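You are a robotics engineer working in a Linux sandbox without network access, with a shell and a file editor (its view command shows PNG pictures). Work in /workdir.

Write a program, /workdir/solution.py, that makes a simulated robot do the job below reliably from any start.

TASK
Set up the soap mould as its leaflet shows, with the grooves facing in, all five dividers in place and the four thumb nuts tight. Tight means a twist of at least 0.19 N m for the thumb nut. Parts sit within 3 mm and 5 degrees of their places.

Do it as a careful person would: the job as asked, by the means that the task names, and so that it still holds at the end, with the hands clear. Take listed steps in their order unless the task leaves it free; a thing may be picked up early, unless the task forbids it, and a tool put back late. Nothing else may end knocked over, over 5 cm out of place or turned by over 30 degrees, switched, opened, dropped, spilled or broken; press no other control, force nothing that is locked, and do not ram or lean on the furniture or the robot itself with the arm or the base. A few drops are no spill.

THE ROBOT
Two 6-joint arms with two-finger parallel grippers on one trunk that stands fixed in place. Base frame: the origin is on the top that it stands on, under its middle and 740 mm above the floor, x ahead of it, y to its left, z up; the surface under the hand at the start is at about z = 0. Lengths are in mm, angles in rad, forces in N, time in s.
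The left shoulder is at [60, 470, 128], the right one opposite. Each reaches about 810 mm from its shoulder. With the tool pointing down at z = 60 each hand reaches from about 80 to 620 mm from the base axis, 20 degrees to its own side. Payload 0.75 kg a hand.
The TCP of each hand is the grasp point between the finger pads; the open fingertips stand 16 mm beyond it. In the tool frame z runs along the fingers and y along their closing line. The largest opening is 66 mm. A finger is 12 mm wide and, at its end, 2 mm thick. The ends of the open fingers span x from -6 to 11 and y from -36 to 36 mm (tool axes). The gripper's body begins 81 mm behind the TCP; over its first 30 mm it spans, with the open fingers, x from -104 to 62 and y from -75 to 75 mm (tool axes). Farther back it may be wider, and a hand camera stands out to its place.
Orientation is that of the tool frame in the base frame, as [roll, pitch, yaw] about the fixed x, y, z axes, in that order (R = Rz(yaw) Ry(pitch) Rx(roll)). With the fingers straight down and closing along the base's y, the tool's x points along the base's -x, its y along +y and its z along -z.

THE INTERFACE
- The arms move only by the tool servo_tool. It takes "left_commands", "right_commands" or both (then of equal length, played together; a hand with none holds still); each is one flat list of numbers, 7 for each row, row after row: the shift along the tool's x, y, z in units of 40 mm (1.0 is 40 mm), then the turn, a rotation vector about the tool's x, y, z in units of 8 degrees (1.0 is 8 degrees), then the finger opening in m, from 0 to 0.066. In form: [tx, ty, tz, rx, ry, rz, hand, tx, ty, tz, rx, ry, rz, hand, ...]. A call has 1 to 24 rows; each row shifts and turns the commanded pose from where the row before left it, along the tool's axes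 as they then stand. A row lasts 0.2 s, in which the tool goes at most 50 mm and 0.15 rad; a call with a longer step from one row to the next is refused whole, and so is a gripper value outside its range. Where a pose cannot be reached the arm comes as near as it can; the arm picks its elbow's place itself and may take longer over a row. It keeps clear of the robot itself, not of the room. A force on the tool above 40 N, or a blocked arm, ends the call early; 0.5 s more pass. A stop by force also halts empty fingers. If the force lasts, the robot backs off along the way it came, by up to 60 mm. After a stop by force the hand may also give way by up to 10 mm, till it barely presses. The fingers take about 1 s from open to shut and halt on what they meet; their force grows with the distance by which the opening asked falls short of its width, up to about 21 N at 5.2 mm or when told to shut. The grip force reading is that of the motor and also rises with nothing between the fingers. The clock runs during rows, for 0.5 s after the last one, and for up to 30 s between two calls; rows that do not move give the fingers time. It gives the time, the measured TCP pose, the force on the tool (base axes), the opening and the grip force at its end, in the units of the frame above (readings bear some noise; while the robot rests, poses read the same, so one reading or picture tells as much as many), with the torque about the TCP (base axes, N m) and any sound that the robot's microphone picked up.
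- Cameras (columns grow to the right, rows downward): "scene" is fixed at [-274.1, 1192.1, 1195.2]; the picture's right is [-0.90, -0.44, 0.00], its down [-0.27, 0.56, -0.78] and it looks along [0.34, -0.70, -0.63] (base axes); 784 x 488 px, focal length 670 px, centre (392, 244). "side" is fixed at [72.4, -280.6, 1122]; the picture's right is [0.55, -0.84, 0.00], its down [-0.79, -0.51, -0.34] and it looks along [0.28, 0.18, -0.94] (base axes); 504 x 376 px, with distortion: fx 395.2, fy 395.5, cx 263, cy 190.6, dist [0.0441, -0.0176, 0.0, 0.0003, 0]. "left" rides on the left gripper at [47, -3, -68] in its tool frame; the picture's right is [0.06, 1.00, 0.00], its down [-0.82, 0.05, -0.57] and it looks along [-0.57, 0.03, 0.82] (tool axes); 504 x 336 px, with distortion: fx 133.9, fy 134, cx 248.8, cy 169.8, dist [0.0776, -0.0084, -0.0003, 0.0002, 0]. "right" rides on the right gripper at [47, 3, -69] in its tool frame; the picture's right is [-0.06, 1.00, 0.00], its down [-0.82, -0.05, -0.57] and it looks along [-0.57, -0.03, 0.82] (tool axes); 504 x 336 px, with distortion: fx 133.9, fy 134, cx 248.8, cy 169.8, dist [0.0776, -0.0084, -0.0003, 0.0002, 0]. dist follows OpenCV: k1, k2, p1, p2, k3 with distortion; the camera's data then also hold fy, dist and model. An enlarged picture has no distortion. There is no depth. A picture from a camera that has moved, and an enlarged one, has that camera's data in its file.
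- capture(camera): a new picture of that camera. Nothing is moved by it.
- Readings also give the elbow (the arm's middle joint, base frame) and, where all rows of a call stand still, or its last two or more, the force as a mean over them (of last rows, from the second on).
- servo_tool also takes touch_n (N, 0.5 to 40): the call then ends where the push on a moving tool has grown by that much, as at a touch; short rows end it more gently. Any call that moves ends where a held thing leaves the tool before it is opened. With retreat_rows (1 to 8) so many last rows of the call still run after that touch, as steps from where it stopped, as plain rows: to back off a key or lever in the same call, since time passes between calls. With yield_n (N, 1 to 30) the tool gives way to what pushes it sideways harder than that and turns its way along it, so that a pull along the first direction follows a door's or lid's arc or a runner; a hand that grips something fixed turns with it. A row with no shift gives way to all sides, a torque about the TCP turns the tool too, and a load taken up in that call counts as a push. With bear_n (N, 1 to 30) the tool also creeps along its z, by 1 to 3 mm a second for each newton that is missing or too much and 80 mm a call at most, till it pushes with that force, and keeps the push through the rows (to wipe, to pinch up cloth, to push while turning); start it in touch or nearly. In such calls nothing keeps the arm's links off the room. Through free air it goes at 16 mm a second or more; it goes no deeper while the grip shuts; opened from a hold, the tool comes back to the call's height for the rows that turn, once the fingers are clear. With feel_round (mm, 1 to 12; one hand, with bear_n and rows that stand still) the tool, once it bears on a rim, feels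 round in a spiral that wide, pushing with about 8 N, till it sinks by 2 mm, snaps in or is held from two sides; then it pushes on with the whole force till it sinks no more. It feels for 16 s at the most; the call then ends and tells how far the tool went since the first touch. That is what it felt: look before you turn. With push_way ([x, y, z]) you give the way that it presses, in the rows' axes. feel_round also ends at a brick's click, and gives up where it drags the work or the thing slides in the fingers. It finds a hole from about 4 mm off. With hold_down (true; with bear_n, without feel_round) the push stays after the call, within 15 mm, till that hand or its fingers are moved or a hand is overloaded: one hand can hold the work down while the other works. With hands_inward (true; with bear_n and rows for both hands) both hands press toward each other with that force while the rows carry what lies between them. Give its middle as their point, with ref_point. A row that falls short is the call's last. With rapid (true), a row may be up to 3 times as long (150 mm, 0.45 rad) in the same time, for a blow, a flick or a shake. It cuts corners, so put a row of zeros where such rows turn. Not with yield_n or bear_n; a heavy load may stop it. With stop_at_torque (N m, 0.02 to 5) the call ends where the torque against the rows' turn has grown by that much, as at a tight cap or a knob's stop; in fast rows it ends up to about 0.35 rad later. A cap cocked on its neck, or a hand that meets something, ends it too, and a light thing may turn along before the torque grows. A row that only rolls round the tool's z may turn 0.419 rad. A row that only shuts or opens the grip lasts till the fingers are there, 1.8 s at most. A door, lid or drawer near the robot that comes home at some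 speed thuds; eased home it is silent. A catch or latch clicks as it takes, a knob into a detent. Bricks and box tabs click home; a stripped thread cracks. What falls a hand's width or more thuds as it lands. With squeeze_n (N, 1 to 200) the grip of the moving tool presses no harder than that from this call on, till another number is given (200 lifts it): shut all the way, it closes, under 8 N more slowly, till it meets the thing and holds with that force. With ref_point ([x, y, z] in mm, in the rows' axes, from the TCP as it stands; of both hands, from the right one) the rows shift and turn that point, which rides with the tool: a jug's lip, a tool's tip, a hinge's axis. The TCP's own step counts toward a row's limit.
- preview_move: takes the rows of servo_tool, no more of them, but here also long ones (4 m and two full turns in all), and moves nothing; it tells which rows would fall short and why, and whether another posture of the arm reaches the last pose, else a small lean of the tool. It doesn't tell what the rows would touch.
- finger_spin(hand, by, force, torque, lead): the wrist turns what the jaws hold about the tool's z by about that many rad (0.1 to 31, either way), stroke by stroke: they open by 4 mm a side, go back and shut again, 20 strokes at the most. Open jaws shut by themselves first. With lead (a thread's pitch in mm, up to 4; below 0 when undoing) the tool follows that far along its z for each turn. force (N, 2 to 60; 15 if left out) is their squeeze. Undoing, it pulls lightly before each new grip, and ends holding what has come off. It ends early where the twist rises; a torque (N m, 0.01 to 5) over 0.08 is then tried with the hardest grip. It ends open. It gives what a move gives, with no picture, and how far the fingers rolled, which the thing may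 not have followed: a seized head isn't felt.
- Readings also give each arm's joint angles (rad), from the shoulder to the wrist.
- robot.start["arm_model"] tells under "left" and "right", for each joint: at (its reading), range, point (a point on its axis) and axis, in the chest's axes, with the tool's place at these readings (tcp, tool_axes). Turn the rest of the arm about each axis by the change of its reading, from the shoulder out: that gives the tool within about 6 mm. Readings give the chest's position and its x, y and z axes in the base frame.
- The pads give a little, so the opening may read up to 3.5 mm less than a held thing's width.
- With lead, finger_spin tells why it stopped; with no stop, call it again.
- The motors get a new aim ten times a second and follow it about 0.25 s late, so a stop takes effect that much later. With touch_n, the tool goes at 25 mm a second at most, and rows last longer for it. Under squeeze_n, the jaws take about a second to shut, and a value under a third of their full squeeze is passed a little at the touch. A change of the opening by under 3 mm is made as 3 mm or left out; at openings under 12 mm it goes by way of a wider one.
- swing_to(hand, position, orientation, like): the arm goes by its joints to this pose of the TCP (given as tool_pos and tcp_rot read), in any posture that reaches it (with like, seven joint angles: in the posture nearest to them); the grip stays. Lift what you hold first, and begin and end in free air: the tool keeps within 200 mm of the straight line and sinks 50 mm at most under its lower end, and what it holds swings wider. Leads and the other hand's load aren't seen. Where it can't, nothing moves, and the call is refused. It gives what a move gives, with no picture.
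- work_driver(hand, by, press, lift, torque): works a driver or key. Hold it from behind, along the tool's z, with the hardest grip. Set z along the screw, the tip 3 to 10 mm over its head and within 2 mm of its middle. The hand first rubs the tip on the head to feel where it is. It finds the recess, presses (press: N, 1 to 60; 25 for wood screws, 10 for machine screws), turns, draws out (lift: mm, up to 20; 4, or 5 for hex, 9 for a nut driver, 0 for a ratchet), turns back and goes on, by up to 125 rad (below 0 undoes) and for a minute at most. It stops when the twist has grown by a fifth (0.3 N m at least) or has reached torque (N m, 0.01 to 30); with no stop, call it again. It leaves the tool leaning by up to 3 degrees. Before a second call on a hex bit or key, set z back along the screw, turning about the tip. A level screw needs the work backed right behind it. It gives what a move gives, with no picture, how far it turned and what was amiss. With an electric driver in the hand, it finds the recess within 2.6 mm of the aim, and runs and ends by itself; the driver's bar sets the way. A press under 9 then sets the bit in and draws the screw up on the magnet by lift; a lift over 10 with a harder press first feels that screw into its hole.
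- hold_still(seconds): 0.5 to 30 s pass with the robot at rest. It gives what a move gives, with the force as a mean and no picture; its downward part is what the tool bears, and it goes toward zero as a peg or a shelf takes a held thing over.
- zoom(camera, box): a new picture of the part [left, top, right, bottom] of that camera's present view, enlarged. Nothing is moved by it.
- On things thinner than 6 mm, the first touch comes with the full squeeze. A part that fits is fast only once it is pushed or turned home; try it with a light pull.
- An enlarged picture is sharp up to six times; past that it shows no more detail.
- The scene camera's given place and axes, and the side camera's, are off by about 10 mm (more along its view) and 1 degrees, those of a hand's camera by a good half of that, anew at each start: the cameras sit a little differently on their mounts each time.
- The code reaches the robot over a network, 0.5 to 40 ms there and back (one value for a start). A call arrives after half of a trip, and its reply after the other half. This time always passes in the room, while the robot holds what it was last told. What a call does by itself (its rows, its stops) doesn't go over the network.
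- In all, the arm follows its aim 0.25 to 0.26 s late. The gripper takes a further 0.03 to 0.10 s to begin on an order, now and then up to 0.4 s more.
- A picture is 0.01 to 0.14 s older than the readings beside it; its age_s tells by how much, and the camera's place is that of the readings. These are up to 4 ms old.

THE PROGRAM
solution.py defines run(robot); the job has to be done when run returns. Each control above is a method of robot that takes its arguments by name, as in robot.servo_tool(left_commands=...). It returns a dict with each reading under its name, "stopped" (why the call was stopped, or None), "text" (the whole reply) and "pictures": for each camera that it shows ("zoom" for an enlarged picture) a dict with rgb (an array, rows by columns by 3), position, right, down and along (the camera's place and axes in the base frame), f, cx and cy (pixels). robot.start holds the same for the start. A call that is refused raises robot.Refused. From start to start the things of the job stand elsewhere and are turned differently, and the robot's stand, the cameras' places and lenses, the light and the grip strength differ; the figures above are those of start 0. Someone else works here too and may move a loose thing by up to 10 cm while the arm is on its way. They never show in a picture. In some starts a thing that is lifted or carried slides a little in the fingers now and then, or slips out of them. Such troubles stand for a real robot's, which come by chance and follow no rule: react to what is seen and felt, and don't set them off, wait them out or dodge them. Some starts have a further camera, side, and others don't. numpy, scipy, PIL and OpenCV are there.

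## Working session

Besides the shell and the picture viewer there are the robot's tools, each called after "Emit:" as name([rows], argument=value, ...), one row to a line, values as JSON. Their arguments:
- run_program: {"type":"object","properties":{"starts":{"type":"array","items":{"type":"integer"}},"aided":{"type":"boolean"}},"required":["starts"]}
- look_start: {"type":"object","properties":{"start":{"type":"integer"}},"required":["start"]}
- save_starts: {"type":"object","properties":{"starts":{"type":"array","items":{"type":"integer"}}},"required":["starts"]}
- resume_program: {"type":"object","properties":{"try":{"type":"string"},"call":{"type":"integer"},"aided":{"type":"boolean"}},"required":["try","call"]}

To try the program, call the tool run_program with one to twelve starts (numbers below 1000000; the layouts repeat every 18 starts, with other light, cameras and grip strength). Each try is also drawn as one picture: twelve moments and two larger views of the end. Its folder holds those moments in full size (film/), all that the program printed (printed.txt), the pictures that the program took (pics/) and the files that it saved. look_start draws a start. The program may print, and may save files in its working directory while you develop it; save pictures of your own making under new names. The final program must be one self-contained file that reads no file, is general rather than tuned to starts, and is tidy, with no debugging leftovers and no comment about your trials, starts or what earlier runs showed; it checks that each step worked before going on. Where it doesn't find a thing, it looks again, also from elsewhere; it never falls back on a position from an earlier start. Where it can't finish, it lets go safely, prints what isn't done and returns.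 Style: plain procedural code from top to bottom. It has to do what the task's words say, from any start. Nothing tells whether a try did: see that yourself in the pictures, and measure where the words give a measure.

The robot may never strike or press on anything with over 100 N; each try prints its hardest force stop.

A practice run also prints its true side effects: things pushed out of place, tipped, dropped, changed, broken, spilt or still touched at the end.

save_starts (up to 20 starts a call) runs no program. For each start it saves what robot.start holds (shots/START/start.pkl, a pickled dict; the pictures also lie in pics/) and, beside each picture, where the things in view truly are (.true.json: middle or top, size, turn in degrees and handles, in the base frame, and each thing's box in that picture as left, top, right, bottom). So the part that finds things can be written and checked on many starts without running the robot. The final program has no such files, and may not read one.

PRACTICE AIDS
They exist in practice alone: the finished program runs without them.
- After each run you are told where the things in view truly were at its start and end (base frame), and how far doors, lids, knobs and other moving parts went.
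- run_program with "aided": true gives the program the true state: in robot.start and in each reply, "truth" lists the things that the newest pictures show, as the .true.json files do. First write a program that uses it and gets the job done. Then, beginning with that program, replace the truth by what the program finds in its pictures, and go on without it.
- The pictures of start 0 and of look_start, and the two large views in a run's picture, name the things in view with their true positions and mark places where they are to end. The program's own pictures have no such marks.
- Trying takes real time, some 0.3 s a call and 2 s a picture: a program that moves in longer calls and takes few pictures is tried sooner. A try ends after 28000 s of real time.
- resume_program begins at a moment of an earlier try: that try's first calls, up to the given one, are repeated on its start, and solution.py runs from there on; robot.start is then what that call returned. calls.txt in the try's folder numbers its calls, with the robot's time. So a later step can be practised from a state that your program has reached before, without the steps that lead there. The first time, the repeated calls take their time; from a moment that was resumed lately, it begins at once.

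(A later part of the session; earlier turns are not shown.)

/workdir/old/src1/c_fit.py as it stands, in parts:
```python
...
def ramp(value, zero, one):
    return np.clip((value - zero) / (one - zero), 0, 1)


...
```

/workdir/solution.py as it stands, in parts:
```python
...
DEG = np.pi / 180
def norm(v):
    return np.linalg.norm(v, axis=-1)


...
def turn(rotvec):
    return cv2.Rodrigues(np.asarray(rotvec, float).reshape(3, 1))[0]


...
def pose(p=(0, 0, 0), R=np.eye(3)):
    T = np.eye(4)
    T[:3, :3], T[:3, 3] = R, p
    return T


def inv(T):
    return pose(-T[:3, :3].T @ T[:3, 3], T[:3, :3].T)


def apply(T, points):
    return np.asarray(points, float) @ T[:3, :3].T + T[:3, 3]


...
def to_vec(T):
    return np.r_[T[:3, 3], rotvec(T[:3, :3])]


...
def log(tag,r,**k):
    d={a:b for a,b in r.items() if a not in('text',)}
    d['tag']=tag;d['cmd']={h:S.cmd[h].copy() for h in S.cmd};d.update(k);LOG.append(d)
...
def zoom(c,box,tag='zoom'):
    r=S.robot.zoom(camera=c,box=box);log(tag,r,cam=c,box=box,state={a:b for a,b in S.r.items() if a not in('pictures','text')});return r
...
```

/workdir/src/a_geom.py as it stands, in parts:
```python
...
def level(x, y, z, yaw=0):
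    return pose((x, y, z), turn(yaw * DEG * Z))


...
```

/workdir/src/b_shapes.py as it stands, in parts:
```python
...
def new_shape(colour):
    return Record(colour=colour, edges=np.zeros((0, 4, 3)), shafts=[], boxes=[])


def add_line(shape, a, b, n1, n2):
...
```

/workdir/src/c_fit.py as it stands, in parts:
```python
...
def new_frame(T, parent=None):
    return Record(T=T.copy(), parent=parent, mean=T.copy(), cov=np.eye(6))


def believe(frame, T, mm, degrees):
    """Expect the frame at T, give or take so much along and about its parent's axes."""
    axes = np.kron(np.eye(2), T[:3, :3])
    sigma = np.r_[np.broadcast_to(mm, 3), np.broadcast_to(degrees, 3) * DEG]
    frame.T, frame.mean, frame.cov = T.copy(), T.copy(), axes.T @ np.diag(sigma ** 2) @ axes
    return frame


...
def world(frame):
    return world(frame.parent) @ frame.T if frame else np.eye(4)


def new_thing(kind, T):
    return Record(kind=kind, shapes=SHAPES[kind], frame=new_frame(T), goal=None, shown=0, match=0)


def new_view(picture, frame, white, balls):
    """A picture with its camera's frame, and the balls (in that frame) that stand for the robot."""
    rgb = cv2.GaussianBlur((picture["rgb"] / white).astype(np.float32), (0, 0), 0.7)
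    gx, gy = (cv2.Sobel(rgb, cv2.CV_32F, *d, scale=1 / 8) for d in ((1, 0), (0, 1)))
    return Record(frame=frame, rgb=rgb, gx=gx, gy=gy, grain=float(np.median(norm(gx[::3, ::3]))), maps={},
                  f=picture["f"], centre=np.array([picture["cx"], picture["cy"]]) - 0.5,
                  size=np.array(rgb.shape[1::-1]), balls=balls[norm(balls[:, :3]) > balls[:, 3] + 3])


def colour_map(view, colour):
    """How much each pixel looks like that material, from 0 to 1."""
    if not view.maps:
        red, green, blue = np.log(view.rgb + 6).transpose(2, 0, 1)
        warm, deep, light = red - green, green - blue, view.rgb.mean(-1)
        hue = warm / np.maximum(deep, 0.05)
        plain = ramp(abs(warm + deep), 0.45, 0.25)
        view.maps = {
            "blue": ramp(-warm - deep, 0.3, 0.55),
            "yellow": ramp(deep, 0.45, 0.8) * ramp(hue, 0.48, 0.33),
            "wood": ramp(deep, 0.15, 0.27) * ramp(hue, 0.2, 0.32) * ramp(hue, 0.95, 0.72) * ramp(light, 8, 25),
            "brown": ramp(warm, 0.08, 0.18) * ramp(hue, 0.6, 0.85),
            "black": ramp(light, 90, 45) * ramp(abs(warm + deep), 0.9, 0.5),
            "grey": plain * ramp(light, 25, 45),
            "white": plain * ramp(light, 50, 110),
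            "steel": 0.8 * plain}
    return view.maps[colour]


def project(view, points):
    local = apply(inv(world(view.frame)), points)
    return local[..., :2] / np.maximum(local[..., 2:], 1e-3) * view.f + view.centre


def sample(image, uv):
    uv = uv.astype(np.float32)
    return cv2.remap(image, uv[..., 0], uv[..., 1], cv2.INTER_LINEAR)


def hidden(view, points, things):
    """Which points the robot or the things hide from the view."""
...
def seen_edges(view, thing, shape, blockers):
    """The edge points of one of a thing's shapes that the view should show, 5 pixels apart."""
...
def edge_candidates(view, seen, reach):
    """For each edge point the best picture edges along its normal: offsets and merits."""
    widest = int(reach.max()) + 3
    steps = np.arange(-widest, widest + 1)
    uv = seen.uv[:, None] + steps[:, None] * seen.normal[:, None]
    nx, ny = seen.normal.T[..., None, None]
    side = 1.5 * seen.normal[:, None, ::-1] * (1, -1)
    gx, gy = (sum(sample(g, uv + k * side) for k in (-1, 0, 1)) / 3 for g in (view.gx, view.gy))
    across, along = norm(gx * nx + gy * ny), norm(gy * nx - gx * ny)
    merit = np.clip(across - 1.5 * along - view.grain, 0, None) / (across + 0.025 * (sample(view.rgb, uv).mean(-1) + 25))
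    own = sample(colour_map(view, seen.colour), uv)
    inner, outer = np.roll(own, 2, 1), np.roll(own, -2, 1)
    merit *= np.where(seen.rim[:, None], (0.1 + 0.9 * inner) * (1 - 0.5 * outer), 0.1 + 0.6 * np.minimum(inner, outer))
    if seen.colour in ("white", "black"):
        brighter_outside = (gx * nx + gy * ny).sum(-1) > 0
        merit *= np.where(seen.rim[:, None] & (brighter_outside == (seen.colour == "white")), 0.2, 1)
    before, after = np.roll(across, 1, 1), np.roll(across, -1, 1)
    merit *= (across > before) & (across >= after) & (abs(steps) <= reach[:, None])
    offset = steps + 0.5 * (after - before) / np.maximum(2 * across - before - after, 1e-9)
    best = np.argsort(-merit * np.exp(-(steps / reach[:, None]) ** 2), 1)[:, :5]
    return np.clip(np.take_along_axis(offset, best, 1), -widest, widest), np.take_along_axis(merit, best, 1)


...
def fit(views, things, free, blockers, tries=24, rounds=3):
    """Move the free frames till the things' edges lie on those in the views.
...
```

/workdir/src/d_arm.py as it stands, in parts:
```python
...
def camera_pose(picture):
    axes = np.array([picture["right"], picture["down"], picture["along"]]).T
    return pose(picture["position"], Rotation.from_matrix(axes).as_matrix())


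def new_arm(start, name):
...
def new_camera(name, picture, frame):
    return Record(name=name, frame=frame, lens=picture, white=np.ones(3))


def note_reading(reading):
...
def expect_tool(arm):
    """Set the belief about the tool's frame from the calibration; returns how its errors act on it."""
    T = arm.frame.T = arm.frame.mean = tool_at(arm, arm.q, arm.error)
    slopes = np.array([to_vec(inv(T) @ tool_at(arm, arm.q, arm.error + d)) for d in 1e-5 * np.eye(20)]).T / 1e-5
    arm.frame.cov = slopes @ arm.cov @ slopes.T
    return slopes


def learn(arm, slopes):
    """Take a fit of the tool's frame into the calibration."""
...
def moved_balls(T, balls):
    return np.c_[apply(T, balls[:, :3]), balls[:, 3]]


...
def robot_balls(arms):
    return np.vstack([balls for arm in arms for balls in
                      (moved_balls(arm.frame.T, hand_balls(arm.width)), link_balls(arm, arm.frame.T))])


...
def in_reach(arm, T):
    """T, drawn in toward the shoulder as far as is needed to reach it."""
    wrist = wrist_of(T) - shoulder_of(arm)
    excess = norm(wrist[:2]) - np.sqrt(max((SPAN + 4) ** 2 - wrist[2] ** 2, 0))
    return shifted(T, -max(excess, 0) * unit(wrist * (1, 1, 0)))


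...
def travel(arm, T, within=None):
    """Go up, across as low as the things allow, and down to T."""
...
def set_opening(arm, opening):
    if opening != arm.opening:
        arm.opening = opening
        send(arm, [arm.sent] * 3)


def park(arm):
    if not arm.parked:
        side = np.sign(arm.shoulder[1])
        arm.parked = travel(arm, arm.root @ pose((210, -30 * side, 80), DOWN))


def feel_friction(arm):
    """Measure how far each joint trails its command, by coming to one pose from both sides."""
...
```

```bash
cd /workdir && python - <<'E'
s=open('/workdir/src/c_fit.py').read()
a=s.index('def new_view(');b=s.index('def project(')
s=s[:a]+'''def new_view(picture, frame, white, balls):
    """A picture with its camera's frame, and the balls (in that frame) that stand for the robot."""
    rgb = cv2.GaussianBlur((picture["rgb"] / white).astype(np.float32), (0, 0), 0.7)
    return Record(frame=frame, rgb=rgb, grain=float(np.median(norm(rgb[::4, 2::4] - rgb[::4, :-2:4]))) / 2,
                  f=picture["f"], centre=np.array([picture["cx"], picture["cy"]]) - 0.5,
                  size=np.array(rgb.shape[1::-1]), balls=balls[norm(balls[:, :3]) > balls[:, 3] + 3])


def looks_like(rgb, colour):
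    """How much each pixel looks like that material, from 0 to 1."""
    red, green, blue = np.moveaxis(np.log(rgb + 6), -1, 0)
    warm, deep, light = red - green, green - blue, (rgb[..., 0] + rgb[..., 1] + rgb[..., 2]) / 3
    hue, tint = warm / np.maximum(deep, 0.05), abs(warm + deep)
    if colour == "blue":
        return ramp(-warm - deep, 0.3, 0.55)
    if colour == "yellow":
        return ramp(deep, 0.45, 0.8) * ramp(hue, 0.48, 0.33)
    if colour == "wood":
        return ramp(deep, 0.15, 0.27) * ramp(hue, 0.2, 0.32) * ramp(hue, 0.95, 0.72) * ramp(light, 8, 25)
    if colour == "brown":
        return ramp(warm, 0.08, 0.18) * ramp(hue, 0.6, 0.85)
    if colour == "black":
        return ramp(light, 90, 45) * ramp(tint, 0.9, 0.5)
    return ramp(tint, 0.45, 0.25) * {"grey": ramp(light, 25, 45), "white": ramp(light, 50, 110), "steel": 0.8}[colour]


'''+s[b:]
a=s.index('    nx, ny = seen.normal');b=s.index('    inner, outer =')
s=s[:a]+'''    side = 1.5 * seen.normal[:, None, ::-1] * (1, -1)
    left, middle, right = (sample(view.rgb, uv + k * side) for k in (-1, 0, 1))
    strip = (left + middle + right) / 3
    slope = np.gradient(strip, axis=1)
    across, along = norm(slope), norm(right - left) / 3
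    merit = np.clip(across - 1.5 * along - view.grain, 0, None) / (across + 0.008 * strip.sum(-1) + 0.6)
    own = looks_like(strip, seen.colour)
'''+s[b:]
s=s.replace('(gx * nx + gy * ny).sum(-1) > 0','slope.sum(-1) > 0')
open('/workdir/src/c_fit.py','w').write(s)
E
cat > src/e_look.py <<'E'

# ---------------------------------------------------------------- looking

def snap(camera, centre=None, times=1):
    """A view from the camera, enlarged about a point of the cell."""
    lens, back = camera.lens, inv(world(camera.frame))
    size = np.array(lens["rgb"].shape[1::-1])
    middle, half = size / 2, size / 2 / times
    if centre is not None:
        local = apply(back, centre)
        flat = local[:2] / max(local[2], 1)
        bulge = np.polyval([*lens.get("dist", (0, 0))[1::-1], 1], min(flat @ flat, 4))
        middle = np.clip((lens["cx"], lens["cy"]) + lens["f"] * flat * bulge, half, size - half)
    reply = cell.robot.zoom(camera=camera.name, box=[*map(float, middle - half), *map(float, middle + half)])
    return new_view(reply["pictures"]["zoom"], camera.frame, camera.white, moved_balls(back, robot_balls(cell.arms)))


def snap_across(camera, centre, width):
    """A view that shows about so many mm around a point."""
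    span = camera.lens["rgb"].shape[0] / camera.lens["f"] * norm(centre - world(camera.frame)[:3, 3])
    return snap(camera, centre, np.clip(span / width, 1, 6))


def pinned(views):
    """These views, no longer riding on the hand that took them."""
    frame = new_frame(world(views[0].frame))
    for view in views:
        view.frame = frame
    return views


def landmarks():
    return [thing for thing in cell.things if thing.kind == "base" or (thing.goal is not None and thing.kind != "nut")]


def balance_white(camera, view):
    plate = np.array([(x, y, PLATE_TOP) for x in range(-80, 81, 10) for y in range(-120, 121, 10)], float)
    uv = project(view, plate[~hidden(view, plate, [])])
    uv = uv[((uv > 1) & (uv < view.size - 2)).all(1)]
    if len(uv) > 40:
        white = np.median(sample(view.rgb, uv[None])[0], 0) * camera.white
        camera.white = white / white.mean()


def locate_hand(arm, views, marks, tries=8):
    """Fit the hand's pose to the fixed things in its views, and learn from that."""
    slopes = expect_tool(arm)
    fit(views, marks, [arm.frame], cell.things, tries)
    good = sum(thing.match * thing.shown for thing in marks) > max(0.2 * sum(thing.shown for thing in marks), 12)
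    show("hand", arm, views, marks)  #D
    if good:
        learn(arm, slopes)
    else:
        arm.frame.T = arm.frame.mean
    return good


def finger_thing(arm, side):
    shape, tip = new_shape("black"), arm.width / 2
    add_line(shape, (8.5, side * (tip + 1.2), 15.4), (14.4, side * (tip + 15), -15), X, (-0.3, side, 0.6))
    add_line(shape, (-1.6, side * (tip - 0.1), 15.4), (-20.2, side * (tip + 5.1), -35), (0.4, -side, 0), -X)
    add_line(shape, (6.5, side * (tip - 0.1), 15.4), (-1.6, side * (tip - 0.1), 15.4), (0, -side, -0.2), Z)
    return Record(shapes=[shape], frame=arm.frame)


def locate_camera_on_hand(arm):
    """Find how the camera sits on the hand, from the fingers' edges at two openings."""
    mount = believe(arm.camera.frame, arm.camera.frame.T, 5, 0.6)
    for opening in (66, 26, 66):
        set_opening(arm, opening)
        view, fingers = snap(arm.camera, apply(arm.frame.T, (0, 0, 0)), 2), [finger_thing(arm, side) for side in (-1, 1)]
        view.balls = view.balls[:0]
        fit([view], fingers, [mount], [], 40)
        print("mount", arm.name, to_vec(inv(mount.mean) @ mount.T) / np.r_[1, 1, 1, DEG, DEG, DEG], [round(f.match, 2) for f in fingers])  #D
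        if min(finger.match for finger in fingers) > 0.25:
            mount.mean, mount.cov = mount.T, 2 * mount.spread
        mount.T = mount.mean


def hand_pose(x, y, z, facing, lean=0):
    """Fingers down, the camera looking toward `facing` and the fingers tipped that way by `lean` (degrees)."""
    return pose((x, y, z), turn(facing * DEG * Z) @ DOWN @ turn(-lean * DEG * Y))


def calibrate(arm):
    """Look at the base from several sides, to learn where the hand truly is."""
    side, base = np.sign(arm.shoulder[1]), landmarks()
    for k, (x, y, z, facing, lean) in enumerate([(-20, 110, 190, -90, 0), (-60, 50, 170, 0, 10), (70, 110, 170, -160, 0),
                                                 (0, 20, 180, -100, -25), (110, 120, 160, -80, 20)]):
        travel(arm, in_reach(arm, hand_pose(x, side * y, z, side * facing, lean)))
        if k == 0:
            feel_friction(arm)
            locate_camera_on_hand(arm)
        view = snap(arm.camera)
        if locate_hand(arm, [view], base, 60 if k < 2 else 16) and k == 0:
            balance_white(arm.camera, view)


def survey(arm):
    """Views from above of the arm's half of the mat."""
    side, views = np.sign(arm.shoulder[1]), []
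    marks = landmarks() + [thing for thing in cell.things if thing.kind == "mat"]
    for x, y in ((140, 150), (150, 350), (-20, 350), (-20, 190)):
        travel(arm, in_reach(arm, hand_pose(x, side * y, 210, 0)))
        taken = [snap(arm.camera)] + [snap(arm.camera, apply(world(arm.camera.frame), (u, -60, 100)), 2) for u in (-80, 80)]
        locate_hand(arm, taken[:1], marks)
        views += pinned(taken)
    return views


def overview():
    """Views of the whole mat from the fixed cameras."""
    return [snap_across(camera, np.array([70, y, 20.0]), 520) for camera in cell.cameras for y in (-330, 0, 330)]

E
cat > src/f_find.py <<'E'

# ---------------------------------------------------------------- finding things

CELL = 2.0      # mm for each pixel of a plan view


def plan_view(views, colour, area, z, blockers):
    """The area as the views show it from above at height z: that colour's share, and the edges by doubled angle."""
    x, y = np.meshgrid(np.arange(area[0], area[1], CELL), np.arange(area[2], area[3], CELL))
    grid = np.stack([x, y, np.full_like(x, z)], -1)
    total = np.zeros((*x.shape, 4), np.float32)
    for view in views:
        uv = project(view, grid)
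        inside = ((uv > 2) & (uv < view.size - 3)).all(-1)
        clear = inside[::4, ::4].copy()
        if clear.any():
            clear[clear] = ~hidden(view, grid[::4, ::4][clear], blockers)
            weight = inside * cv2.resize(cv2.erode(clear.astype(np.float32), None), x.shape[::-1])
            weight /= 1 + (norm(grid - world(view.frame)[:3, 3]) / view.f / CELL) ** 2
            rgb = sample(view.rgb, uv)
            gx, gy = (cv2.Sobel(rgb, cv2.CV_32F, *d, scale=1 / 8) for d in ((1, 0), (0, 1)))
            xx, yy, xy = (gx * gx).sum(-1), (gy * gy).sum(-1), (gx * gy).sum(-1)
            scale = weight / (xx + yy + (0.015 * rgb.sum(-1) + 2) ** 2)
            total += np.stack([weight * looks_like(rgb, colour), scale * (xx - yy), scale * 2 * xy, weight], -1)
    return total[..., :3] / (total[..., 3:] + 0.1)


def peaks(score, area, count, apart):
    found, score = [], score.copy()
    for _ in range(count):
        row, column = np.unravel_index(score.argmax(), score.shape)
        found.append((score[row, column], area[0] + CELL * column, area[2] + CELL * row, (row, column)))
        cv2.circle(score, (int(column), int(row)), int(apart / CELL), 0, -1)
    return found


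def find_rectangles(plan, area, length, width, count):
    """The likeliest places of a top face of this size in a plan view: score, x, y and yaw in degrees."""
    size, side = np.array(plan.shape[1::-1]), int(np.hypot(*plan.shape[:2]))
    long, wide = int(length / CELL / 2), max(round(width / CELL / 2), 1)
    best, yaws = np.zeros(plan.shape[:2], np.float32), np.zeros(plan.shape[:2])
    for yaw in np.arange(0, 180, 2.5):
        warp = cv2.getRotationMatrix2D(tuple(size / 2), yaw, 1)
        warp[:, 2] += (side - size) / 2
        colour, cos2, sin2 = cv2.split(cv2.warpAffine(plan, warp, (side, side)))
        edge = cos2 * np.float32(np.cos(2 * yaw * DEG)) + sin2 * np.float32(np.sin(2 * yaw * DEG))
        sides = cv2.blur(cv2.dilate(np.maximum(-edge, 0), np.ones((3, 1))), (2 * long + 1, 1))
        ends = cv2.blur(cv2.dilate(np.maximum(edge, 0), np.ones((1, 3))), (1, 2 * wide + 1)) + 0.1
        score = cv2.blur(colour, (2 * long - 1, 2 * wide - 1)) ** 2
        score *= np.sqrt(np.roll(sides, wide, 0) * np.roll(sides, -wide, 0) * np.sqrt(np.roll(ends, long, 1) * np.roll(ends, -long, 1)))
        score = cv2.warpAffine(score, warp, tuple(size), flags=cv2.WARP_INVERSE_MAP | cv2.INTER_LINEAR)
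        yaws[score > best], best = yaw, np.maximum(best, score)
    return [(score, x, y, yaws[at]) for score, x, y, at in peaks(best, area, count, 12)]


def find_mould():
    """Find the base with the fixed cameras, and move everything into its frame."""
    views, area = [snap(camera) for camera in cell.cameras], (0, 700, -600, 600)
    given, trials = [camera.frame.T for camera in cell.cameras], []
    for _, x, y, yaw in find_rectangles(plan_view(views, "white", area, PLATE_TOP, []), area, 268, 190, 3):
        base = new_thing("base", level(x, y, 0, yaw - 90))
        believe(base.frame, base.frame.T, (10, 10, 0.1), (0.01, 0.01, 3))
        free = [believe(camera.frame, T, 12, 1) for camera, T in zip(cell.cameras, given)]
        fit(views, [base], free + [base.frame], [base], 60)
        trials.append((base.match, base.frame.T, [frame.T for frame in free]))
        print("mould", round(_, 2), x, y, yaw, round(base.match, 2), base.frame.T[:3, 3])  #D
    match, place, found = max(trials, key=lambda trial: trial[0])
    if match < 0.2:
        return False
    for arm in cell.arms:
        arm.root = inv(place) @ arm.root
    note_reading(cell.reading)
    base, mat = new_thing("base", np.eye(4)), new_thing("mat", level(72, 0, 0))
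    leaflet = new_thing("leaflet", pose((339, 0, 136), turn(31 * DEG * Y) @ turn(90 * DEG * Z)))
    cell.things = [base, mat, leaflet]
    for camera, view, T in zip(cell.cameras, views, found):
        believe(camera.frame, inv(place) @ T, 8, 0.5)
        balance_white(camera, view)
        views.append(snap_across(camera, 50 * Z, 330))
    free = [camera.frame for camera in cell.cameras]
    free += [believe(mat.frame, mat.frame.T, (15, 15, 0.3), (0.01, 0.01, 2)), believe(leaflet.frame, leaflet.frame.T, 12, 4)]
    fit(views, cell.things, free, cell.things, 8, 4)
    show("mould", None, views, cell.things)  #D
    return base.match > 0.2

E
cat > src/z_dev.py <<'E'

# ---------------------------------------------------------------- dev
import pickle,os,time,sys
np.set_printoptions(precision=2,suppress=True,linewidth=170)
DEV=Record(calls=0,n=0,t0=time.time(),pics=True,truth=None)
def draw(view,things,blockers=None,k=1.0,balls=False):
    im=cv2.resize(np.clip(view.rgb*min(2,110/view.rgb.mean()),0,255).astype(np.uint8)[...,::-1],None,fx=k,fy=k,interpolation=cv2.INTER_CUBIC)
    for t in things:
        for sh in t.shapes:
            s=seen_edges(view,t,sh,blockers if blockers is not None else cell.things)
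            for p,r in zip(s.uv,s.rim):
                cv2.circle(im,tuple(np.round(((p+.5)*k-.5)*16).astype(int)),9,(0,255,0) if r else (255,0,255),-1,cv2.LINE_AA,4)
    if balls:
        u,v=np.meshgrid(np.arange(0,view.size[0],6),np.arange(0,view.size[1],6));uv=np.c_[u.ravel(),v.ravel()]
        h=hidden(view,apply(world(view.frame),np.c_[(uv-view.centre)/view.f,np.ones(len(uv))]*3000),[])
        for p in uv[h]: cv2.circle(im,tuple((p*k).astype(int)),1,(0,0,255),-1)
    return im
def stack(ims,cols):
    h=max(i.shape[0] for i in ims);w=max(i.shape[1] for i in ims);rows=-(-len(ims)//cols);M=np.zeros((h*rows,w*cols,3),np.uint8)
    for k,i in enumerate(ims):M[k//cols*h:k//cols*h+i.shape[0],k%cols*w:k%cols*w+i.shape[1]]=i
    return M
U=np.r_[1,1,1,DEG,DEG,DEG]
def show(tag,arm,views,things):
    DEV.n+=1
    txt=f"[{DEV.n} c{DEV.calls}] {tag} "+' '.join(f"{t.kind}:{t.match:.2f}/{t.shown}" for t in things if t.shown and (t.goal is None or t.match<.2))
    if arm: txt+=f" {arm.name} d{(to_vec(inv(arm.frame.mean)@arm.frame.T)/U).round(1)}"
    print(txt)
    if DEV.pics:
        os.makedirs('o',exist_ok=True)
        cv2.imwrite(f'o/{DEV.n:03d}.jpg',stack([draw(v,things,k=620/v.size[0]) for v in views[:6]],min(len(views),3) if len(views)!=4 else 2),[cv2.IMWRITE_JPEG_QUALITY,88])
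class Counted:
    def __init__(s,robot): s.r=robot;s.start=robot.start;s.Refused=robot.Refused
    def __getattr__(s,n):
        f=getattr(s.r,n)
        def g(**k):
            r=f(**k);DEV.calls+=1
            if r.get('truth'): DEV.truth=r['truth']
            return r
        return g
def pack(views): return [Record(**{**vars(v),'rgb':v.rgb.astype(np.float16)}) for v in views]
def unpack(views): return [Record(**{**vars(v),'rgb':v.rgb.astype(np.float32)}) for v in views]
def checkpoint(name,**extra):
    state={k:v for k,v in vars(cell).items() if k!='robot'}
    pickle.dump(dict(cell=state,calls=DEV.calls,n=DEV.n,**extra),open(f'ck_{name}.pkl','wb'));print('CHECKPOINT',name,'call',DEV.calls,'t',cell.reading['clock'],'real',round(time.time()-DEV.t0),'cpu',round(time.process_time()))
def restore(path,robot=None):
    d=pickle.load(open(path,'rb'));vars(cell).update(d['cell']);cell.robot=robot;DEV.calls=d['calls'];DEV.n=d['n']
    for t in cell.things:t.shapes=SHAPES[t.kind]
    return d
E
cat > x1.py <<'E'
def run(robot):
    robot=Counted(robot);start=robot.start
    cell.robot,cell.things=robot,[]
    cell.arms=[new_arm(start,name) for name in("left","right")]
    cell.cameras=[new_camera(name,p,new_frame(camera_pose(p))) for name,p in start["pictures"].items() if name in("scene","side")]
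    note_reading(start)
    for arm in cell.arms: park(arm)
    print(find_mould())
    views=overview()
    for arm in cell.arms:
        calibrate(arm);views+=survey(arm);park(arm);print(arm.error[:14]*np.r_[1,1,1,[1000]*11])
    checkpoint('survey',views=pack(views))
E
cat > mk.sh <<'E'
#!/bin/bash
cd /workdir; cat src/[a-y]_*.py src/z_dev.py "$@" > solution.py && python -c "import solution"
E
chmod +x mk.sh; ./mk.sh x1.py
cat > dev.py <<'E'
import glob,json
for _f in sorted(glob.glob('/workdir/src/*.py')): exec(compile(open(_f).read(),_f,'exec'))
NAME={'long mould wall':'long wall','short mould wall':'short wall','clamp bar':'bar','mould lid':'lid','thumb nut':'nut'}
def truth(i):
    T={}
    for f in glob.glob(f'/workdir/shots/{i%18}/pics/*.true.json'):
        for t in json.load(open(f))['things']: T[(t['name'],tuple(t['centre']))]=t
    y0=[t['centre'][1] for t in T.values() if t['name']=='long divider'][0]+300
    return [(NAME.get(t['name'],t['name']),pose(np.array(t['centre'])-(313,y0,0),turn(Z*t['yaw']*DEG)),t['tilt']) for k,t in sorted(T.items())]
E
```

```text
(no output)
```

Emit:
run_program(starts=[18])

```text
start 18: the program ran to its end; ended at 96 s after 79 calls; force stops 0; side effects: none; picture: runs/007_start18/film.png
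truly, at the start (base frame, mm): long mould wall middle [460.0, -105.0, 30.0], turned -90.0 degrees; short mould wall middle [226.0, -274.0, 35.0], turned -174.0 degrees; long divider middle [460.0, -405.0, 26.0], turned -90.0 degrees; clamp bar middle [441.0, 156.0, 16.0], turned -88.0 degrees; long mould wall middle [518.0, -105.0, 30.0], turned 90.0 degrees; short mould wall middle [236.0, -576.0, 8.0], turned -175.0 degrees; long divider middle [518.0, -405.0, 26.0], turned -90.0 degrees; clamp bar middle [379.0, 307.0, 16.0], turned 89.0 degrees; short divider middle [310.0, -395.0, 26.0], turned 0.0 degrees; short divider middle [310.0, -447.0, 26.0], turned 0.0 degrees; short divider middle [310.0, -499.0, 26.0], turned 0.0 degrees; mould lid middle [260.0, 225.0, 32.0], turned 88.0 degrees; thumb nut middle [519.0, 295.0, 18.0], turned 31.0 degrees; thumb nut middle [308.0, 71.0, 18.0], turned -155.0 degrees; thumb nut middle [233.0, 78.0, 18.0], turned -133.0 degrees; thumb nut middle [518.0, 54.0, 18.0], turned 85.0 degrees
truly, at the end (base frame, mm): long mould wall middle [460.0, -105.0, 30.0], turned -90.0 degrees; short mould wall middle [226.0, -274.0, 35.0], turned -174.0 degrees; long divider middle [460.0, -405.0, 26.0], turned -90.0 degrees; clamp bar middle [441.0, 156.0, 16.0], turned -88.0 degrees; long mould wall middle [518.0, -105.0, 30.0], turned 90.0 degrees; short mould wall middle [236.0, -576.0, 8.0], turned -175.0 degrees; long divider middle [518.0, -405.0, 26.0], turned -90.0 degrees; clamp bar middle [379.0, 307.0, 16.0], turned 89.0 degrees; short divider middle [310.0, -395.0, 26.0], turned 0.0 degrees; short divider middle [310.0, -447.0, 26.0], turned 0.0 degrees; short divider middle [310.0, -499.0, 26.0], turned 0.0 degrees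; mould lid middle [260.0, 225.0, 32.0], turned 88.0 degrees; thumb nut middle [519.0, 295.0, 18.0], turned 31.0 degrees; thumb nut middle [308.0, 71.0, 18.0], turned -155.0 degrees; thumb nut middle [233.0, 78.0, 18.0], turned -133.0 degrees; thumb nut middle [518.0, 54.0, 18.0], turned 85.0 degrees
solution.py:914: RuntimeWarning: invalid value encountered in sqrt
  score *= np.sqrt(np.roll(sides, wide, 0) * np.roll(sides, -wide, 0) * np.sqrt(np.roll(ends, long, 1) * np.roll(ends, -long, 1)))
mould nan 122.0 -436.0 5.0 0.01 [ 117.14 -434.3    -0.  ]
mould nan 112.0 -426.0 20.0 0.02 [ 111.04 -427.81    0.  ]
mould nan 102.0 -416.0 12.5 0.01 [  99.52 -417.45   -0.  ]
False
play left [ 3.1  11.03  3.19  2.55  2.24  4.25]
mount left [ 0.5   1.25 -4.97  0.07  0.5   0.06] [0.91, 0.67]
mount left [-0.06  0.15  0.06  0.08  0.06  0.06] [0.88, 0.47]
mount left [-0.03 -0.02 -0.09 -0.   -0.   -0.03] [0.9, 0.71]
[1 c19] hand  left d[0. 0. 0. 0. 0. 0.]
[2 c21] hand  left d[0. 0. 0. 0. 0. 0.]
[3 c24] hand  left d[0. 0. 0. 0. 0. 0.]
[4 c26] hand  left d[0. 0. 0. 0. 0. 0.]
[5 c28] hand  left d[0. 0. 0. 0. 0. 0.]
[6 c32] hand  left d[0. 0. 0. 0. 0. 0.]
[7 c36] hand  left d[0. 0. 0. 0. 0. 0.]
[8 c40] hand  left d[0. 0. 0. 0. 0. 0.]
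[9 c44] hand  left d[0. 0. 0. 0. 0. 0.]
[0. 0. 0. 0. 0. 0. 0. 0. 0. 0. 0. 0. 0. 0.]
play right [ 0.35 -0.28  1.33 -0.31 -2.52  0.33]
mount right [ 2.43 -0.26  7.95  0.58 -0.21  0.01] [0.69, 0.91]
mount right [-0.02  0.1   0.02  0.06  0.01  0.  ] [0.61, 0.72]
mount right [ 0.01  0.04 -0.04  0.03  0.   -0.01] [0.7, 0.91]
[10 c54] hand  right d[0. 0. 0. 0. 0. 0.]
[11 c56] hand  right d[0. 0. 0. 0. 0. 0.]
[12 c58] hand  right d[0. 0. 0. 0. 0. 0.]
[13 c60] hand  right d[0. 0. 0. 0. 0. 0.]
[14 c62] hand  right d[0. 0. 0. 0. 0. 0.]
[15 c66] hand  right d[0. 0. 0. 0. 0. 0.]
[16 c70] hand  right d[0. 0. 0. 0. 0. 0.]
[17 c74] hand  right d[0. 0. 0. 0. 0. 0.]
[18 c78] hand  right d[0. 0. 0. 0. 0. 0.]
[0. 0. 0. 0. 0. 0. 0. 0. 0. 0. 0. 0. 0. 0.]
CHECKPOINT survey call 79 t 96.2 real 83 cpu 3
```

```bash
cd /workdir && python - <<'E'
s=open('src/f_find.py').read()
s=s.replace("score *= np.sqrt(np.roll(sides, wide, 0) * np.roll(sides, -wide, 0) * np.sqrt(np.roll(ends, long, 1) * np.roll(ends, -long, 1)))","score *= np.sqrt(abs(np.roll(sides, wide, 0) * np.roll(sides, -wide, 0)))\n        score *= np.sqrt(np.sqrt(np.roll(ends, long, 1) * np.roll(ends, -long, 1)))")
open('src/f_find.py','w').write(s)
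E
sed -i 's/print(find_mould())/assert find_mould()/' x1.py
cat > t1.py <<'E'
from dev import *
class Fake:
    def __init__(s,start): s.start=start
    def zoom(s,camera,box):
        p=s.start['pictures'][camera];H,W=p['rgb'].shape[:2];k=W/(box[2]-box[0])
        K=np.array([[p['f'],0,p['cx']-.5],[0,p.get('fy',p['f']),p['cy']-.5],[0,0,1]]);q=dict(p);q['f']=p['f']*k;q['cx']=(p['cx']-box[0])*k;q['cy']=(p['cy']-box[1])*k
        K2=np.array([[q['f'],0,q['cx']-.5],[0,q['f'],q['cy']-.5],[0,0,1]]);q['rgb']=cv2.undistort(p['rgb'],K,np.array(p.get('dist',[0]*5),float),None,K2);return {'pictures':{'zoom':q}}
DEV.pics=False
for i in range(18):
    start=pickle.load(open(f'shots/{i}/start.pkl','rb'));cell.robot=Fake(start);cell.things=[]
    cell.arms=[new_arm(start,name) for name in("left","right")]
    cell.cameras=[new_camera(name,p,new_frame(camera_pose(p))) for name,p in start["pictures"].items() if name in sys.argv[1:]]
    note_reading(start);t=time.time();print(i,find_mould(),round(time.time()-t,1),[t.frame.T[:3,3] for t in cell.things[1:]])
E
python t1.py scene side | cut -c1-150 | head -45;python t1.py scene | grep -v ^mould | cut -c1-150
```

```text
mould 0.09 304.0 -120.0 90.0 0.33 [ 304.74 -113.02   -0.  ]
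mould 0.08 304.0 -78.0 90.0 0.33 [304.78 -84.51   0.  ]
mould 0.07 302.0 -90.0 90.0 0.33 [303.42 -92.53  -0.  ]
[1 c0] mould base:0.25/870 mat:0.19/795 leaflet:0.47/302
0 True 1.2 [array([71.85,  0.63, -0.04]), array([338.4 ,   0.04, 136.25])]
mould 0.39 316.0 -24.0 90.0 0.38 [315.34 -15.61  -0.  ]
mould 0.37 316.0 2.0 90.0 0.38 [315.46   0.01  -0.  ]
mould 0.27 304.0 -22.0 90.0 0.38 [307.65 -14.67  -0.  ]
[2 c0] mould base:0.36/919 mat:0.36/700 leaflet:0.48/346
1 True 1.1 [array([72.12, -0.68, -0.36]), array([338.51,  -0.24, 137.61])]
mould 0.35 304.0 0.0 90.0 0.41 [307.51  -3.16  -0.  ]
mould 0.23 306.0 12.0 90.0 0.41 [309.2    5.11  -0.  ]
mould 0.19 306.0 -12.0 90.0 0.4 [308.91 -11.64  -0.  ]
[3 c0] mould base:0.34/807 mat:0.21/776 leaflet:0.47/282
2 True 1.1 [array([71.84,  0.59, -0.09]), array([339.18,  -0.02, 135.19])]
mould 0.18 314.0 14.0 95.0 0.41 [312.2   14.12   0.  ]
mould 0.16 314.0 0.0 95.0 0.42 [311.66   5.28   0.  ]
mould 0.14 302.0 16.0 90.0 0.42 [303.58  14.77   0.  ]
[4 c0] mould base:0.31/847 mat:0.24/889 leaflet:0.54/296
3 True 1.1 [array([71.63,  0.84, -0.21]), array([339.01,   0.61, 137.67])]
mould 0.28 304.0 -126.0 90.0 0.43 [ 306.9  -118.46    0.  ]
mould 0.24 304.0 -96.0 90.0 0.43 [307.08 -99.72  -0.  ]
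mould 0.22 306.0 -84.0 90.0 0.43 [308.43 -91.9   -0.  ]
[5 c0] mould base:0.31/891 mat:0.26/662 leaflet:0.51/337
4 True 1.1 [array([71.73,  0.66, -0.24]), array([340.38,  -0.53, 135.4 ])]
mould 0.4 312.0 -98.0 90.0 0.47 [311.68 -99.61  -0.  ]
mould 0.21 324.0 -96.0 90.0 0.46 [319.91 -98.34  -0.  ]
mould 0.2 310.0 -116.0 90.0 0.46 [ 310.32 -110.6    -0.  ]
[6 c0] mould base:0.32/843 mat:0.19/839 leaflet:0.54/302
5 True 1.1 [array([71.32, -0.58, -0.12]), array([337.48,   1.13, 138.69])]
mould 0.33 302.0 2.0 90.0 0.44 [304.77  -0.44  -0.  ]
mould 0.24 314.0 4.0 90.0 0.43 [313.9    1.22  -0.  ]
mould 0.18 306.0 14.0 95.0 0.43 [308.81   8.74  -0.  ]
[7 c0] mould base:0.32/811 mat:0.24/842 leaflet:0.55/287
6 True 1.1 [array([71.54,  0.13, -0.09]), array([338.93,   0.12, 136.79])]
mould 0.27 304.0 -56.0 90.0 0.42 [303.93 -55.31   0.  ]
mould 0.21 302.0 -68.0 90.0 0.41 [302.24 -63.05   0.  ]
mould 0.18 302.0 -44.0 90.0 0.42 [302.91 -48.13   0.  ]
[8 c0] mould base:0.32/879 mat:0.16/847 leaflet:0.48/334
7 True 1.1 [array([71.6 , -0.15, -0.06]), array([337.58,   1.38, 138.07])]
mould 0.35 312.0 -6.0 90.0 0.39 [308.92 -10.65  -0.  ]
mould 0.35 300.0 -4.0 90.0 0.4 [300.58 -11.1   -0.  ]
mould 0.2 314.0 6.0 87.5 0.39 [309.91  -2.69  -0.  ]
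[9 c0] mould base:0.28/820 mat:0.27/756 leaflet:0.53/312
8 True 1.2 [array([71.48,  0.2 , -0.28]), array([344.14,  -2.02, 134.87])]
0 False 0.9 []
[1 c0] mould base:0.38/535 mat:0.34/518 leaflet:0.54/208
1 True 1.0 [array([71.95,  0.46, -0.17]), array([334.34,   2.78, 142.87])]
[2 c0] mould base:0.30/464 mat:0.21/449 leaflet:0.47/156
2 True 1.1 [array([71.89, -0.02, -0.13]), array([324.8 ,  14.75, 149.79])]
[3 c0] mould base:0.29/505 mat:0.28/518 leaflet:0.55/205
3 True 1.0 [array([71.57,  0.74, -0.16]), array([333.77,   6.22, 146.54])]
[4 c0] mould base:0.28/487 mat:0.31/336 leaflet:0.56/202
4 True 1.0 [array([72.49, -1.49, -0.  ]), array([339.69,   7.09, 145.66])]
[5 c0] mould base:0.21/444 mat:0.08/372 leaflet:0.52/158
5 True 0.9 [array([86.63, 19.31, -0.01]), array([332.37,  30.11, 160.16])]
[6 c0] mould base:0.27/459 mat:0.26/462 leaflet:0.52/158
6 True 1.0 [array([71.57,  0.39, -0.08]), array([333.16,   7.14, 146.86])]
7 False 0.8 []
[7 c0] mould base:0.24/481 mat:0.31/356 leaflet:0.57/180
8 True 1.0 [array([73.56,  1.36, -0.1 ]), array([344.16,   7.55, 150.02])]
[8 c0] mould base:0.35/516 mat:0.22/507 leaflet:0.53/205
9 True 1.0 [array([71.81, -0.38, -0.11]), array([335.48,   3.83, 142.77])]
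[9 c0] mould base:0.27/503 mat:0.31/393 leaflet:0.55/212
10 True 1.0 [array([74.16, -4.81,  0.04]), array([343.79,  -5.17, 141.69])]
[10 c0] mould base:0.31/527 mat:0.30/466 leaflet:0.52/208
11 True 1.0 [array([74.14,  2.76, -0.11]), array([342.13,  15.29, 146.65])]
[11 c0] mould base:0.33/468 mat:0.20/468 leaflet:0.35/161
12 True 0.9 [array([71.03, -0.01, -0.02]), array([354.97, -12.69, 126.56])]
[12 c0] mould base:0.34/621 mat:0.34/421 leaflet:0.56/196
13 True 1.0 [array([72.62,  1.42, -0.21]), array([339.46,  16.57, 146.64])]
[13 c0] mould base:0.28/585 mat:0.28/442 leaflet:0.57/200
14 True 0.9 [array([73.66,  0.93, -0.04]), array([341.63,  11.04, 150.89])]
[14 c0] mould base:0.37/523 mat:0.35/367 leaflet:0.54/186
15 True 0.9 [array([72.28,  0.46, -0.25]), array([340.  ,  15.57, 145.4 ])]
[15 c0] mould base:0.33/503 mat:0.23/497 leaflet:0.53/185
16 True 0.9 [array([71.84,  0.21, -0.11]), array([333.48,   5.32, 145.39])]
[16 c0] mould base:0.28/506 mat:0.30/370 leaflet:0.58/231
17 True 0.9 [array([71.01, -3.09, -0.1 ]), array([337.18,   4.45, 143.52])]
```

```bash
cd /workdir && sed -i 's/believe(leaflet.frame, leaflet.frame.T, 12, 4)/believe(leaflet.frame, leaflet.frame.T, 5, 1.5)/' src/f_find.py && ./mk.sh x1.py
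```

```text
(no output)
```

Emit:
run_program(starts=[0,1], aided=true)

```text
start 0: the program ran to its end; ended at 109 s after 82 calls; force stops 0; side effects: none; picture: runs/008_start0/film.png
truly, at the start (base frame, mm): long mould wall middle [460.0, -105.0, 30.0], turned -90.0 degrees; short mould wall middle [226.0, -274.0, 35.0], turned -174.0 degrees; long divider middle [460.0, -405.0, 26.0], turned -90.0 degrees; clamp bar middle [441.0, 156.0, 16.0], turned -87.0 degrees; long mould wall middle [518.0, -105.0, 30.0], turned 90.0 degrees; short mould wall middle [236.0, -576.0, 8.0], turned -175.0 degrees; long divider middle [518.0, -405.0, 26.0], turned -90.0 degrees; clamp bar middle [379.0, 307.0, 16.0], turned 89.0 degrees; short divider middle [310.0, -395.0, 26.0], turned 0.0 degrees; short divider middle [310.0, -447.0, 26.0], turned 0.0 degrees; short divider middle [310.0, -499.0, 26.0], turned 0.0 degrees; mould lid middle [260.0, 225.0, 32.0], turned 88.0 degrees; thumb nut middle [519.0, 295.0, 18.0], turned 31.0 degrees; thumb nut middle [308.0, 71.0, 18.0], turned -155.0 degrees; thumb nut middle [233.0, 78.0, 18.0], turned -133.0 degrees; thumb nut middle [518.0, 54.0, 18.0], turned 85.0 degrees
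truly, at the end (base frame, mm): long mould wall middle [460.0, -105.0, 30.0], turned -90.0 degrees; short mould wall middle [226.0, -274.0, 35.0], turned -174.0 degrees; long divider middle [460.0, -405.0, 26.0], turned -90.0 degrees; clamp bar middle [441.0, 156.0, 16.0], turned -87.0 degrees; long mould wall middle [518.0, -105.0, 30.0], turned 90.0 degrees; short mould wall middle [236.0, -576.0, 8.0], turned -175.0 degrees; long divider middle [518.0, -405.0, 26.0], turned -90.0 degrees; clamp bar middle [379.0, 307.0, 16.0], turned 89.0 degrees; short divider middle [310.0, -395.0, 26.0], turned 0.0 degrees; short divider middle [310.0, -447.0, 26.0], turned 0.0 degrees; short divider middle [310.0, -499.0, 26.0], turned 0.0 degrees; mould lid middle [260.0, 225.0, 32.0], turned 88.0 degrees; thumb nut middle [519.0, 295.0, 18.0], turned 31.0 degrees; thumb nut middle [308.0, 71.0, 18.0], turned -155.0 degrees; thumb nut middle [233.0, 78.0, 18.0], turned -133.0 degrees; thumb nut middle [518.0, 54.0, 18.0], turned 85.0 degrees
mould 0.25 306.0 -120.0 90.0 0.43 [ 305.78 -112.98   -0.  ]
mould 0.18 306.0 -88.0 90.0 0.42 [306.24 -91.08   0.  ]
mould 0.17 326.0 -120.0 90.0 0.43 [ 319.53 -112.47    0.  ]
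[1 c6] mould base:0.46/1042 mat:0.29/856 leaflet:0.58/336
play left [ 1.96 15.94 -5.96  2.9   6.57  4.52]
mount left [ 1.59 -1.25  2.87  0.25 -0.14  0.18] [0.61, 0.75]
mount left [ 0.21  0.09  0.02  0.06 -0.12 -0.  ] [0.85, 0.83]
mount left [-0.    0.   -0.03 -0.   -0.    0.01] [0.59, 0.73]
[2 c21] hand base:0.44/172 left d[-7.   6.2 -0.6  1.5 -0.9 -1.1]
[3 c23] hand base:0.43/237 left d[-1.5 -0.8 -0.2  0.2  0.   0.1]
[4 c26] hand base:0.47/158 left d[0.  0.2 0.2 0.1 0.1 0. ]
[5 c28] hand base:0.45/142 left d[ 0.7  0.   0.3 -0.1  0.  -0.1]
[6 c30] hand base:0.57/185 left d[-0.8  0.2 -0.5  0.1 -0.1  0. ]
[7 c34] hand base:0.50/109 mat:0.41/70 left d[ 0.1 -0.1 -0.2  0.2 -0.2  0. ]
[8 c38] hand base:0.54/71 mat:0.58/82 left d[ 0.5 -0.   0.2  0.2 -0.2 -0. ]
[9 c42] hand base:0.53/123 mat:0.28/119 left d[-0.6 -0.5 -1.  -0.   0.1  0. ]
[10 c46] hand base:0.45/170 mat:0.30/139 left d[ 0.  -0.1 -0.5 -0.  -0.   0.1]
[  5.67  -7.4   -2.34  -0.88  -0.5    0.64  12.55  -7.47   4.18 -30.39  -4.11 -11.78   1.32   0.56]
play right [4.23 9.88 6.25 2.66 4.73 4.36]
mount right [  1.17   2.56 -10.38   0.11  -0.07   0.37] [0.73, 0.67]
mount right [ 0.09  0.07  0.02  0.04 -0.05  0.01] [0.86, 0.76]
mount right [-0.03  0.07 -0.05  0.04  0.03 -0.  ] [0.73, 0.67]
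[11 c56] hand base:0.36/150 right d[17.5 -7.  -2.7 -4.2  0.7  3. ]
[12 c58] hand base:0.38/205 right d[ 1.3 -0.6  0.3 -0.5  0.1  0.2]
[13 c61] hand base:0.44/146 right d[-0.6 -4.1 -1.2 -0.1  0.1  0.1]
[14 c63] hand base:0.40/154 right d[0.4 0.8 0.  0.1 0.  0.2]
[15 c65] hand base:0.39/201 right d[ 1.7 -0.7  0.9 -0.7  0.2 -0.1]
[16 c69] hand base:0.53/114 mat:0.59/80 right d[ 1.1  2.  -1.7 -0.1 -0.4 -0.1]
[17 c73] hand base:0.53/76 mat:0.59/79 right d[ 0.2  0.  -0.  -0.3  0.   0.1]
[18 c77] hand base:0.27/134 mat:0.41/116 right d[-0.5  0.4  0.4  0.  -0.1  0.1]
[19 c81] hand base:0.34/175 mat:0.41/139 right d[-0.  -0.5  0.3 -0.1 -0.1  0.1]
[ 17.45 -11.9    0.74   3.25   5.1   -0.79 -11.31   0.56  -5.12  39.94  62.08  36.01  -0.93  -1.32]
CHECKPOINT survey call 82 t 109.0 real 107 cpu 3

start 1: the program ran to its end; ended at 111 s after 82 calls; force stops 0; side effects: none; picture: runs/008_start1/film.png
truly, at the start (base frame, mm): long mould wall middle [460.0, -5.0, 30.0], turned -90.0 degrees; short mould wall middle [303.0, -183.0, 35.0], turned -180.0 degrees; long divider middle [460.0, -305.0, 26.0], turned -90.0 degrees; clamp bar middle [425.0, 290.0, 16.0], turned -90.0 degrees; long mould wall middle [518.0, -5.0, 30.0], turned 90.0 degrees; short mould wall middle [303.0, -233.0, 35.0], turned 0.0 degrees; long divider middle [518.0, -305.0, 26.0], turned -90.0 degrees; clamp bar middle [475.0, 290.0, 16.0], turned -90.0 degrees; short divider middle [310.0, -295.0, 26.0], turned 0.0 degrees; short divider middle [310.0, -347.0, 26.0], turned 0.0 degrees; short divider middle [310.0, -399.0, 26.0], turned 0.0 degrees; mould lid middle [218.0, 261.0, 32.0], turned 81.0 degrees; thumb nut middle [379.0, 396.0, 18.0], turned -141.0 degrees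; thumb nut middle [575.0, 368.0, 11.0], turned -16.0 degrees; thumb nut middle [520.0, 323.0, 18.0], turned 71.0 degrees; thumb nut middle [518.0, 188.0, 18.0], turned -109.0 degrees
truly, at the end (base frame, mm): long mould wall middle [460.0, -5.0, 30.0], turned -90.0 degrees; short mould wall middle [303.0, -183.0, 35.0], turned -180.0 degrees; long divider middle [460.0, -305.0, 26.0], turned -90.0 degrees; clamp bar middle [425.0, 290.0, 16.0], turned -90.0 degrees; long mould wall middle [518.0, -5.0, 30.0], turned 90.0 degrees; short mould wall middle [303.0, -233.0, 35.0], turned 0.0 degrees; long divider middle [518.0, -305.0, 26.0], turned -90.0 degrees; clamp bar middle [475.0, 290.0, 16.0], turned -90.0 degrees; short divider middle [310.0, -295.0, 26.0], turned 0.0 degrees; short divider middle [310.0, -347.0, 26.0], turned 0.0 degrees; short divider middle [310.0, -399.0, 26.0], turned 0.0 degrees; mould lid middle [218.0, 261.0, 32.0], turned 81.0 degrees; thumb nut middle [379.0, 396.0, 18.0], turned -141.0 degrees; thumb nut middle [575.0, 368.0, 11.0], turned -16.0 degrees; thumb nut middle [520.0, 323.0, 18.0], turned 71.0 degrees; thumb nut middle [518.0, 188.0, 18.0], turned -109.0 degrees
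mould 0.49 318.0 -24.0 90.0 0.39 [317.19 -14.65  -0.  ]
mould 0.37 318.0 2.0 90.0 0.4 [317.56   0.55  -0.  ]
mould 0.28 316.0 -12.0 90.0 0.4 [316.15  -7.55  -0.  ]
[1 c6] mould base:0.42/1143 mat:0.37/849 leaflet:0.55/413
play left [ 2.71 14.49  3.69  1.84  5.97  2.5 ]
mount left [-2.15  1.04  1.42  0.2   0.4   0.69] [0.69, 0.62]
mount left [-0.01  0.05  0.15  0.04  0.03  0.03] [0.82, 0.77]
mount left [-0.08  0.02 -0.1   0.    0.05 -0.  ] [0.73, 0.67]
[2 c21] hand base:0.42/170 left d[ 1.5  4.9  0.2 -1.9 -0.1  3.3]
[3 c23] hand base:0.43/230 left d[ 0.4 -0.7 -0.2  0.1 -0.2  0.1]
[4 c26] hand base:0.44/159 left d[ 0.1 -0.6  0.2  0.   0.1 -0.1]
[5 c28] hand base:0.44/159 left d[ 0.2 -0.1 -0.1  0.  -0.  -0. ]
[6 c30] hand base:0.56/173 left d[-0.3 -0.2  0.2  0.1 -0.1 -0. ]
[7 c34] hand base:0.58/105 mat:0.48/75 left d[ 1.  -0.3 -1.5 -0.  -0.5  0. ]
[8 c38] hand base:0.58/62 mat:0.48/77 left d[ 0.4  0.8 -0.9  0.1 -0.4  0. ]
[9 c42] hand base:0.47/112 mat:0.33/118 left d[-0.9  0.  -0.  -0.1 -0.   0. ]
[10 c46] hand base:0.40/158 mat:0.28/139 left d[-0.1  0.3 -0.1 -0.  -0.2 -0. ]
[ -0.92   3.51  -2.2    7.72   0.25  -0.67  -5.62 -12.28   1.72  28.56 -23.72  49.39   0.48   0.09]
play right [ 3.82 12.08  6.5   2.96  2.08  1.65]
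mount right [-0.61 -4.15 -0.63  0.32 -0.16 -0.29] [0.68, 0.6]
mount right [-0.13  0.11  0.12  0.07  0.06 -0.02] [0.77, 0.74]
mount right [ 0.06 -0.01 -0.11 -0.01 -0.04  0.  ] [0.65, 0.6]
[11 c56] hand base:0.43/168 right d[-4.8 -5.4 -0.7 -1.3 -0.3  3.1]
[12 c58] hand base:0.42/224 right d[ 0.9  0.2 -0.5 -0.4 -0.2  0.1]
[13 c61] hand base:0.44/160 right d[ 0.2 -1.  -0.4  0.   0.1  0.1]
[14 c63] hand base:0.48/155 right d[-0.1 -1.  -1.2 -0.  -0.1 -0.1]
[15 c65] hand base:0.41/210 right d[ 2.1 -0.9  0.1 -0.4  0.1  0. ]
[16 c69] hand base:0.57/110 mat:0.57/99 right d[ 1.8  1.5 -2.9 -0.3 -0.8 -0.1]
[17 c73] hand base:0.45/72 mat:0.57/87 right d[ 0.9  0.3  0.1 -0.4 -0.4  0. ]
[18 c77] hand base:0.29/153 mat:0.41/117 right d[-1.   0.4  0.6  0.1 -0.3 -0.2]
[19 c81] hand base:0.40/196 mat:0.44/140 right d[-0.4 -0.7 -0.2 -0.1 -0.2 -0. ]
[  5.54   3.87  -1.62  -3.05   1.22  -0.47  -5.64 -11.31   3.49  18.11  -1.49  46.82  -0.06  -0.06]
CHECKPOINT survey call 82 t 110.5 real 108 cpu 4
```

```bash
cd /workdir && cat > t1.py <<'E'
from dev import *
d=restore('runs/008_start1/ck_survey.pkl');V=unpack(d['views'])
cv2.imwrite('v/a.png',stack([draw(V[k],cell.things,k=640/V[k].size[0],balls=True) for k in (18,19,20,24,25,26,0,1,5)],3))
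E
python t1.py
```

```text
(no output)
```

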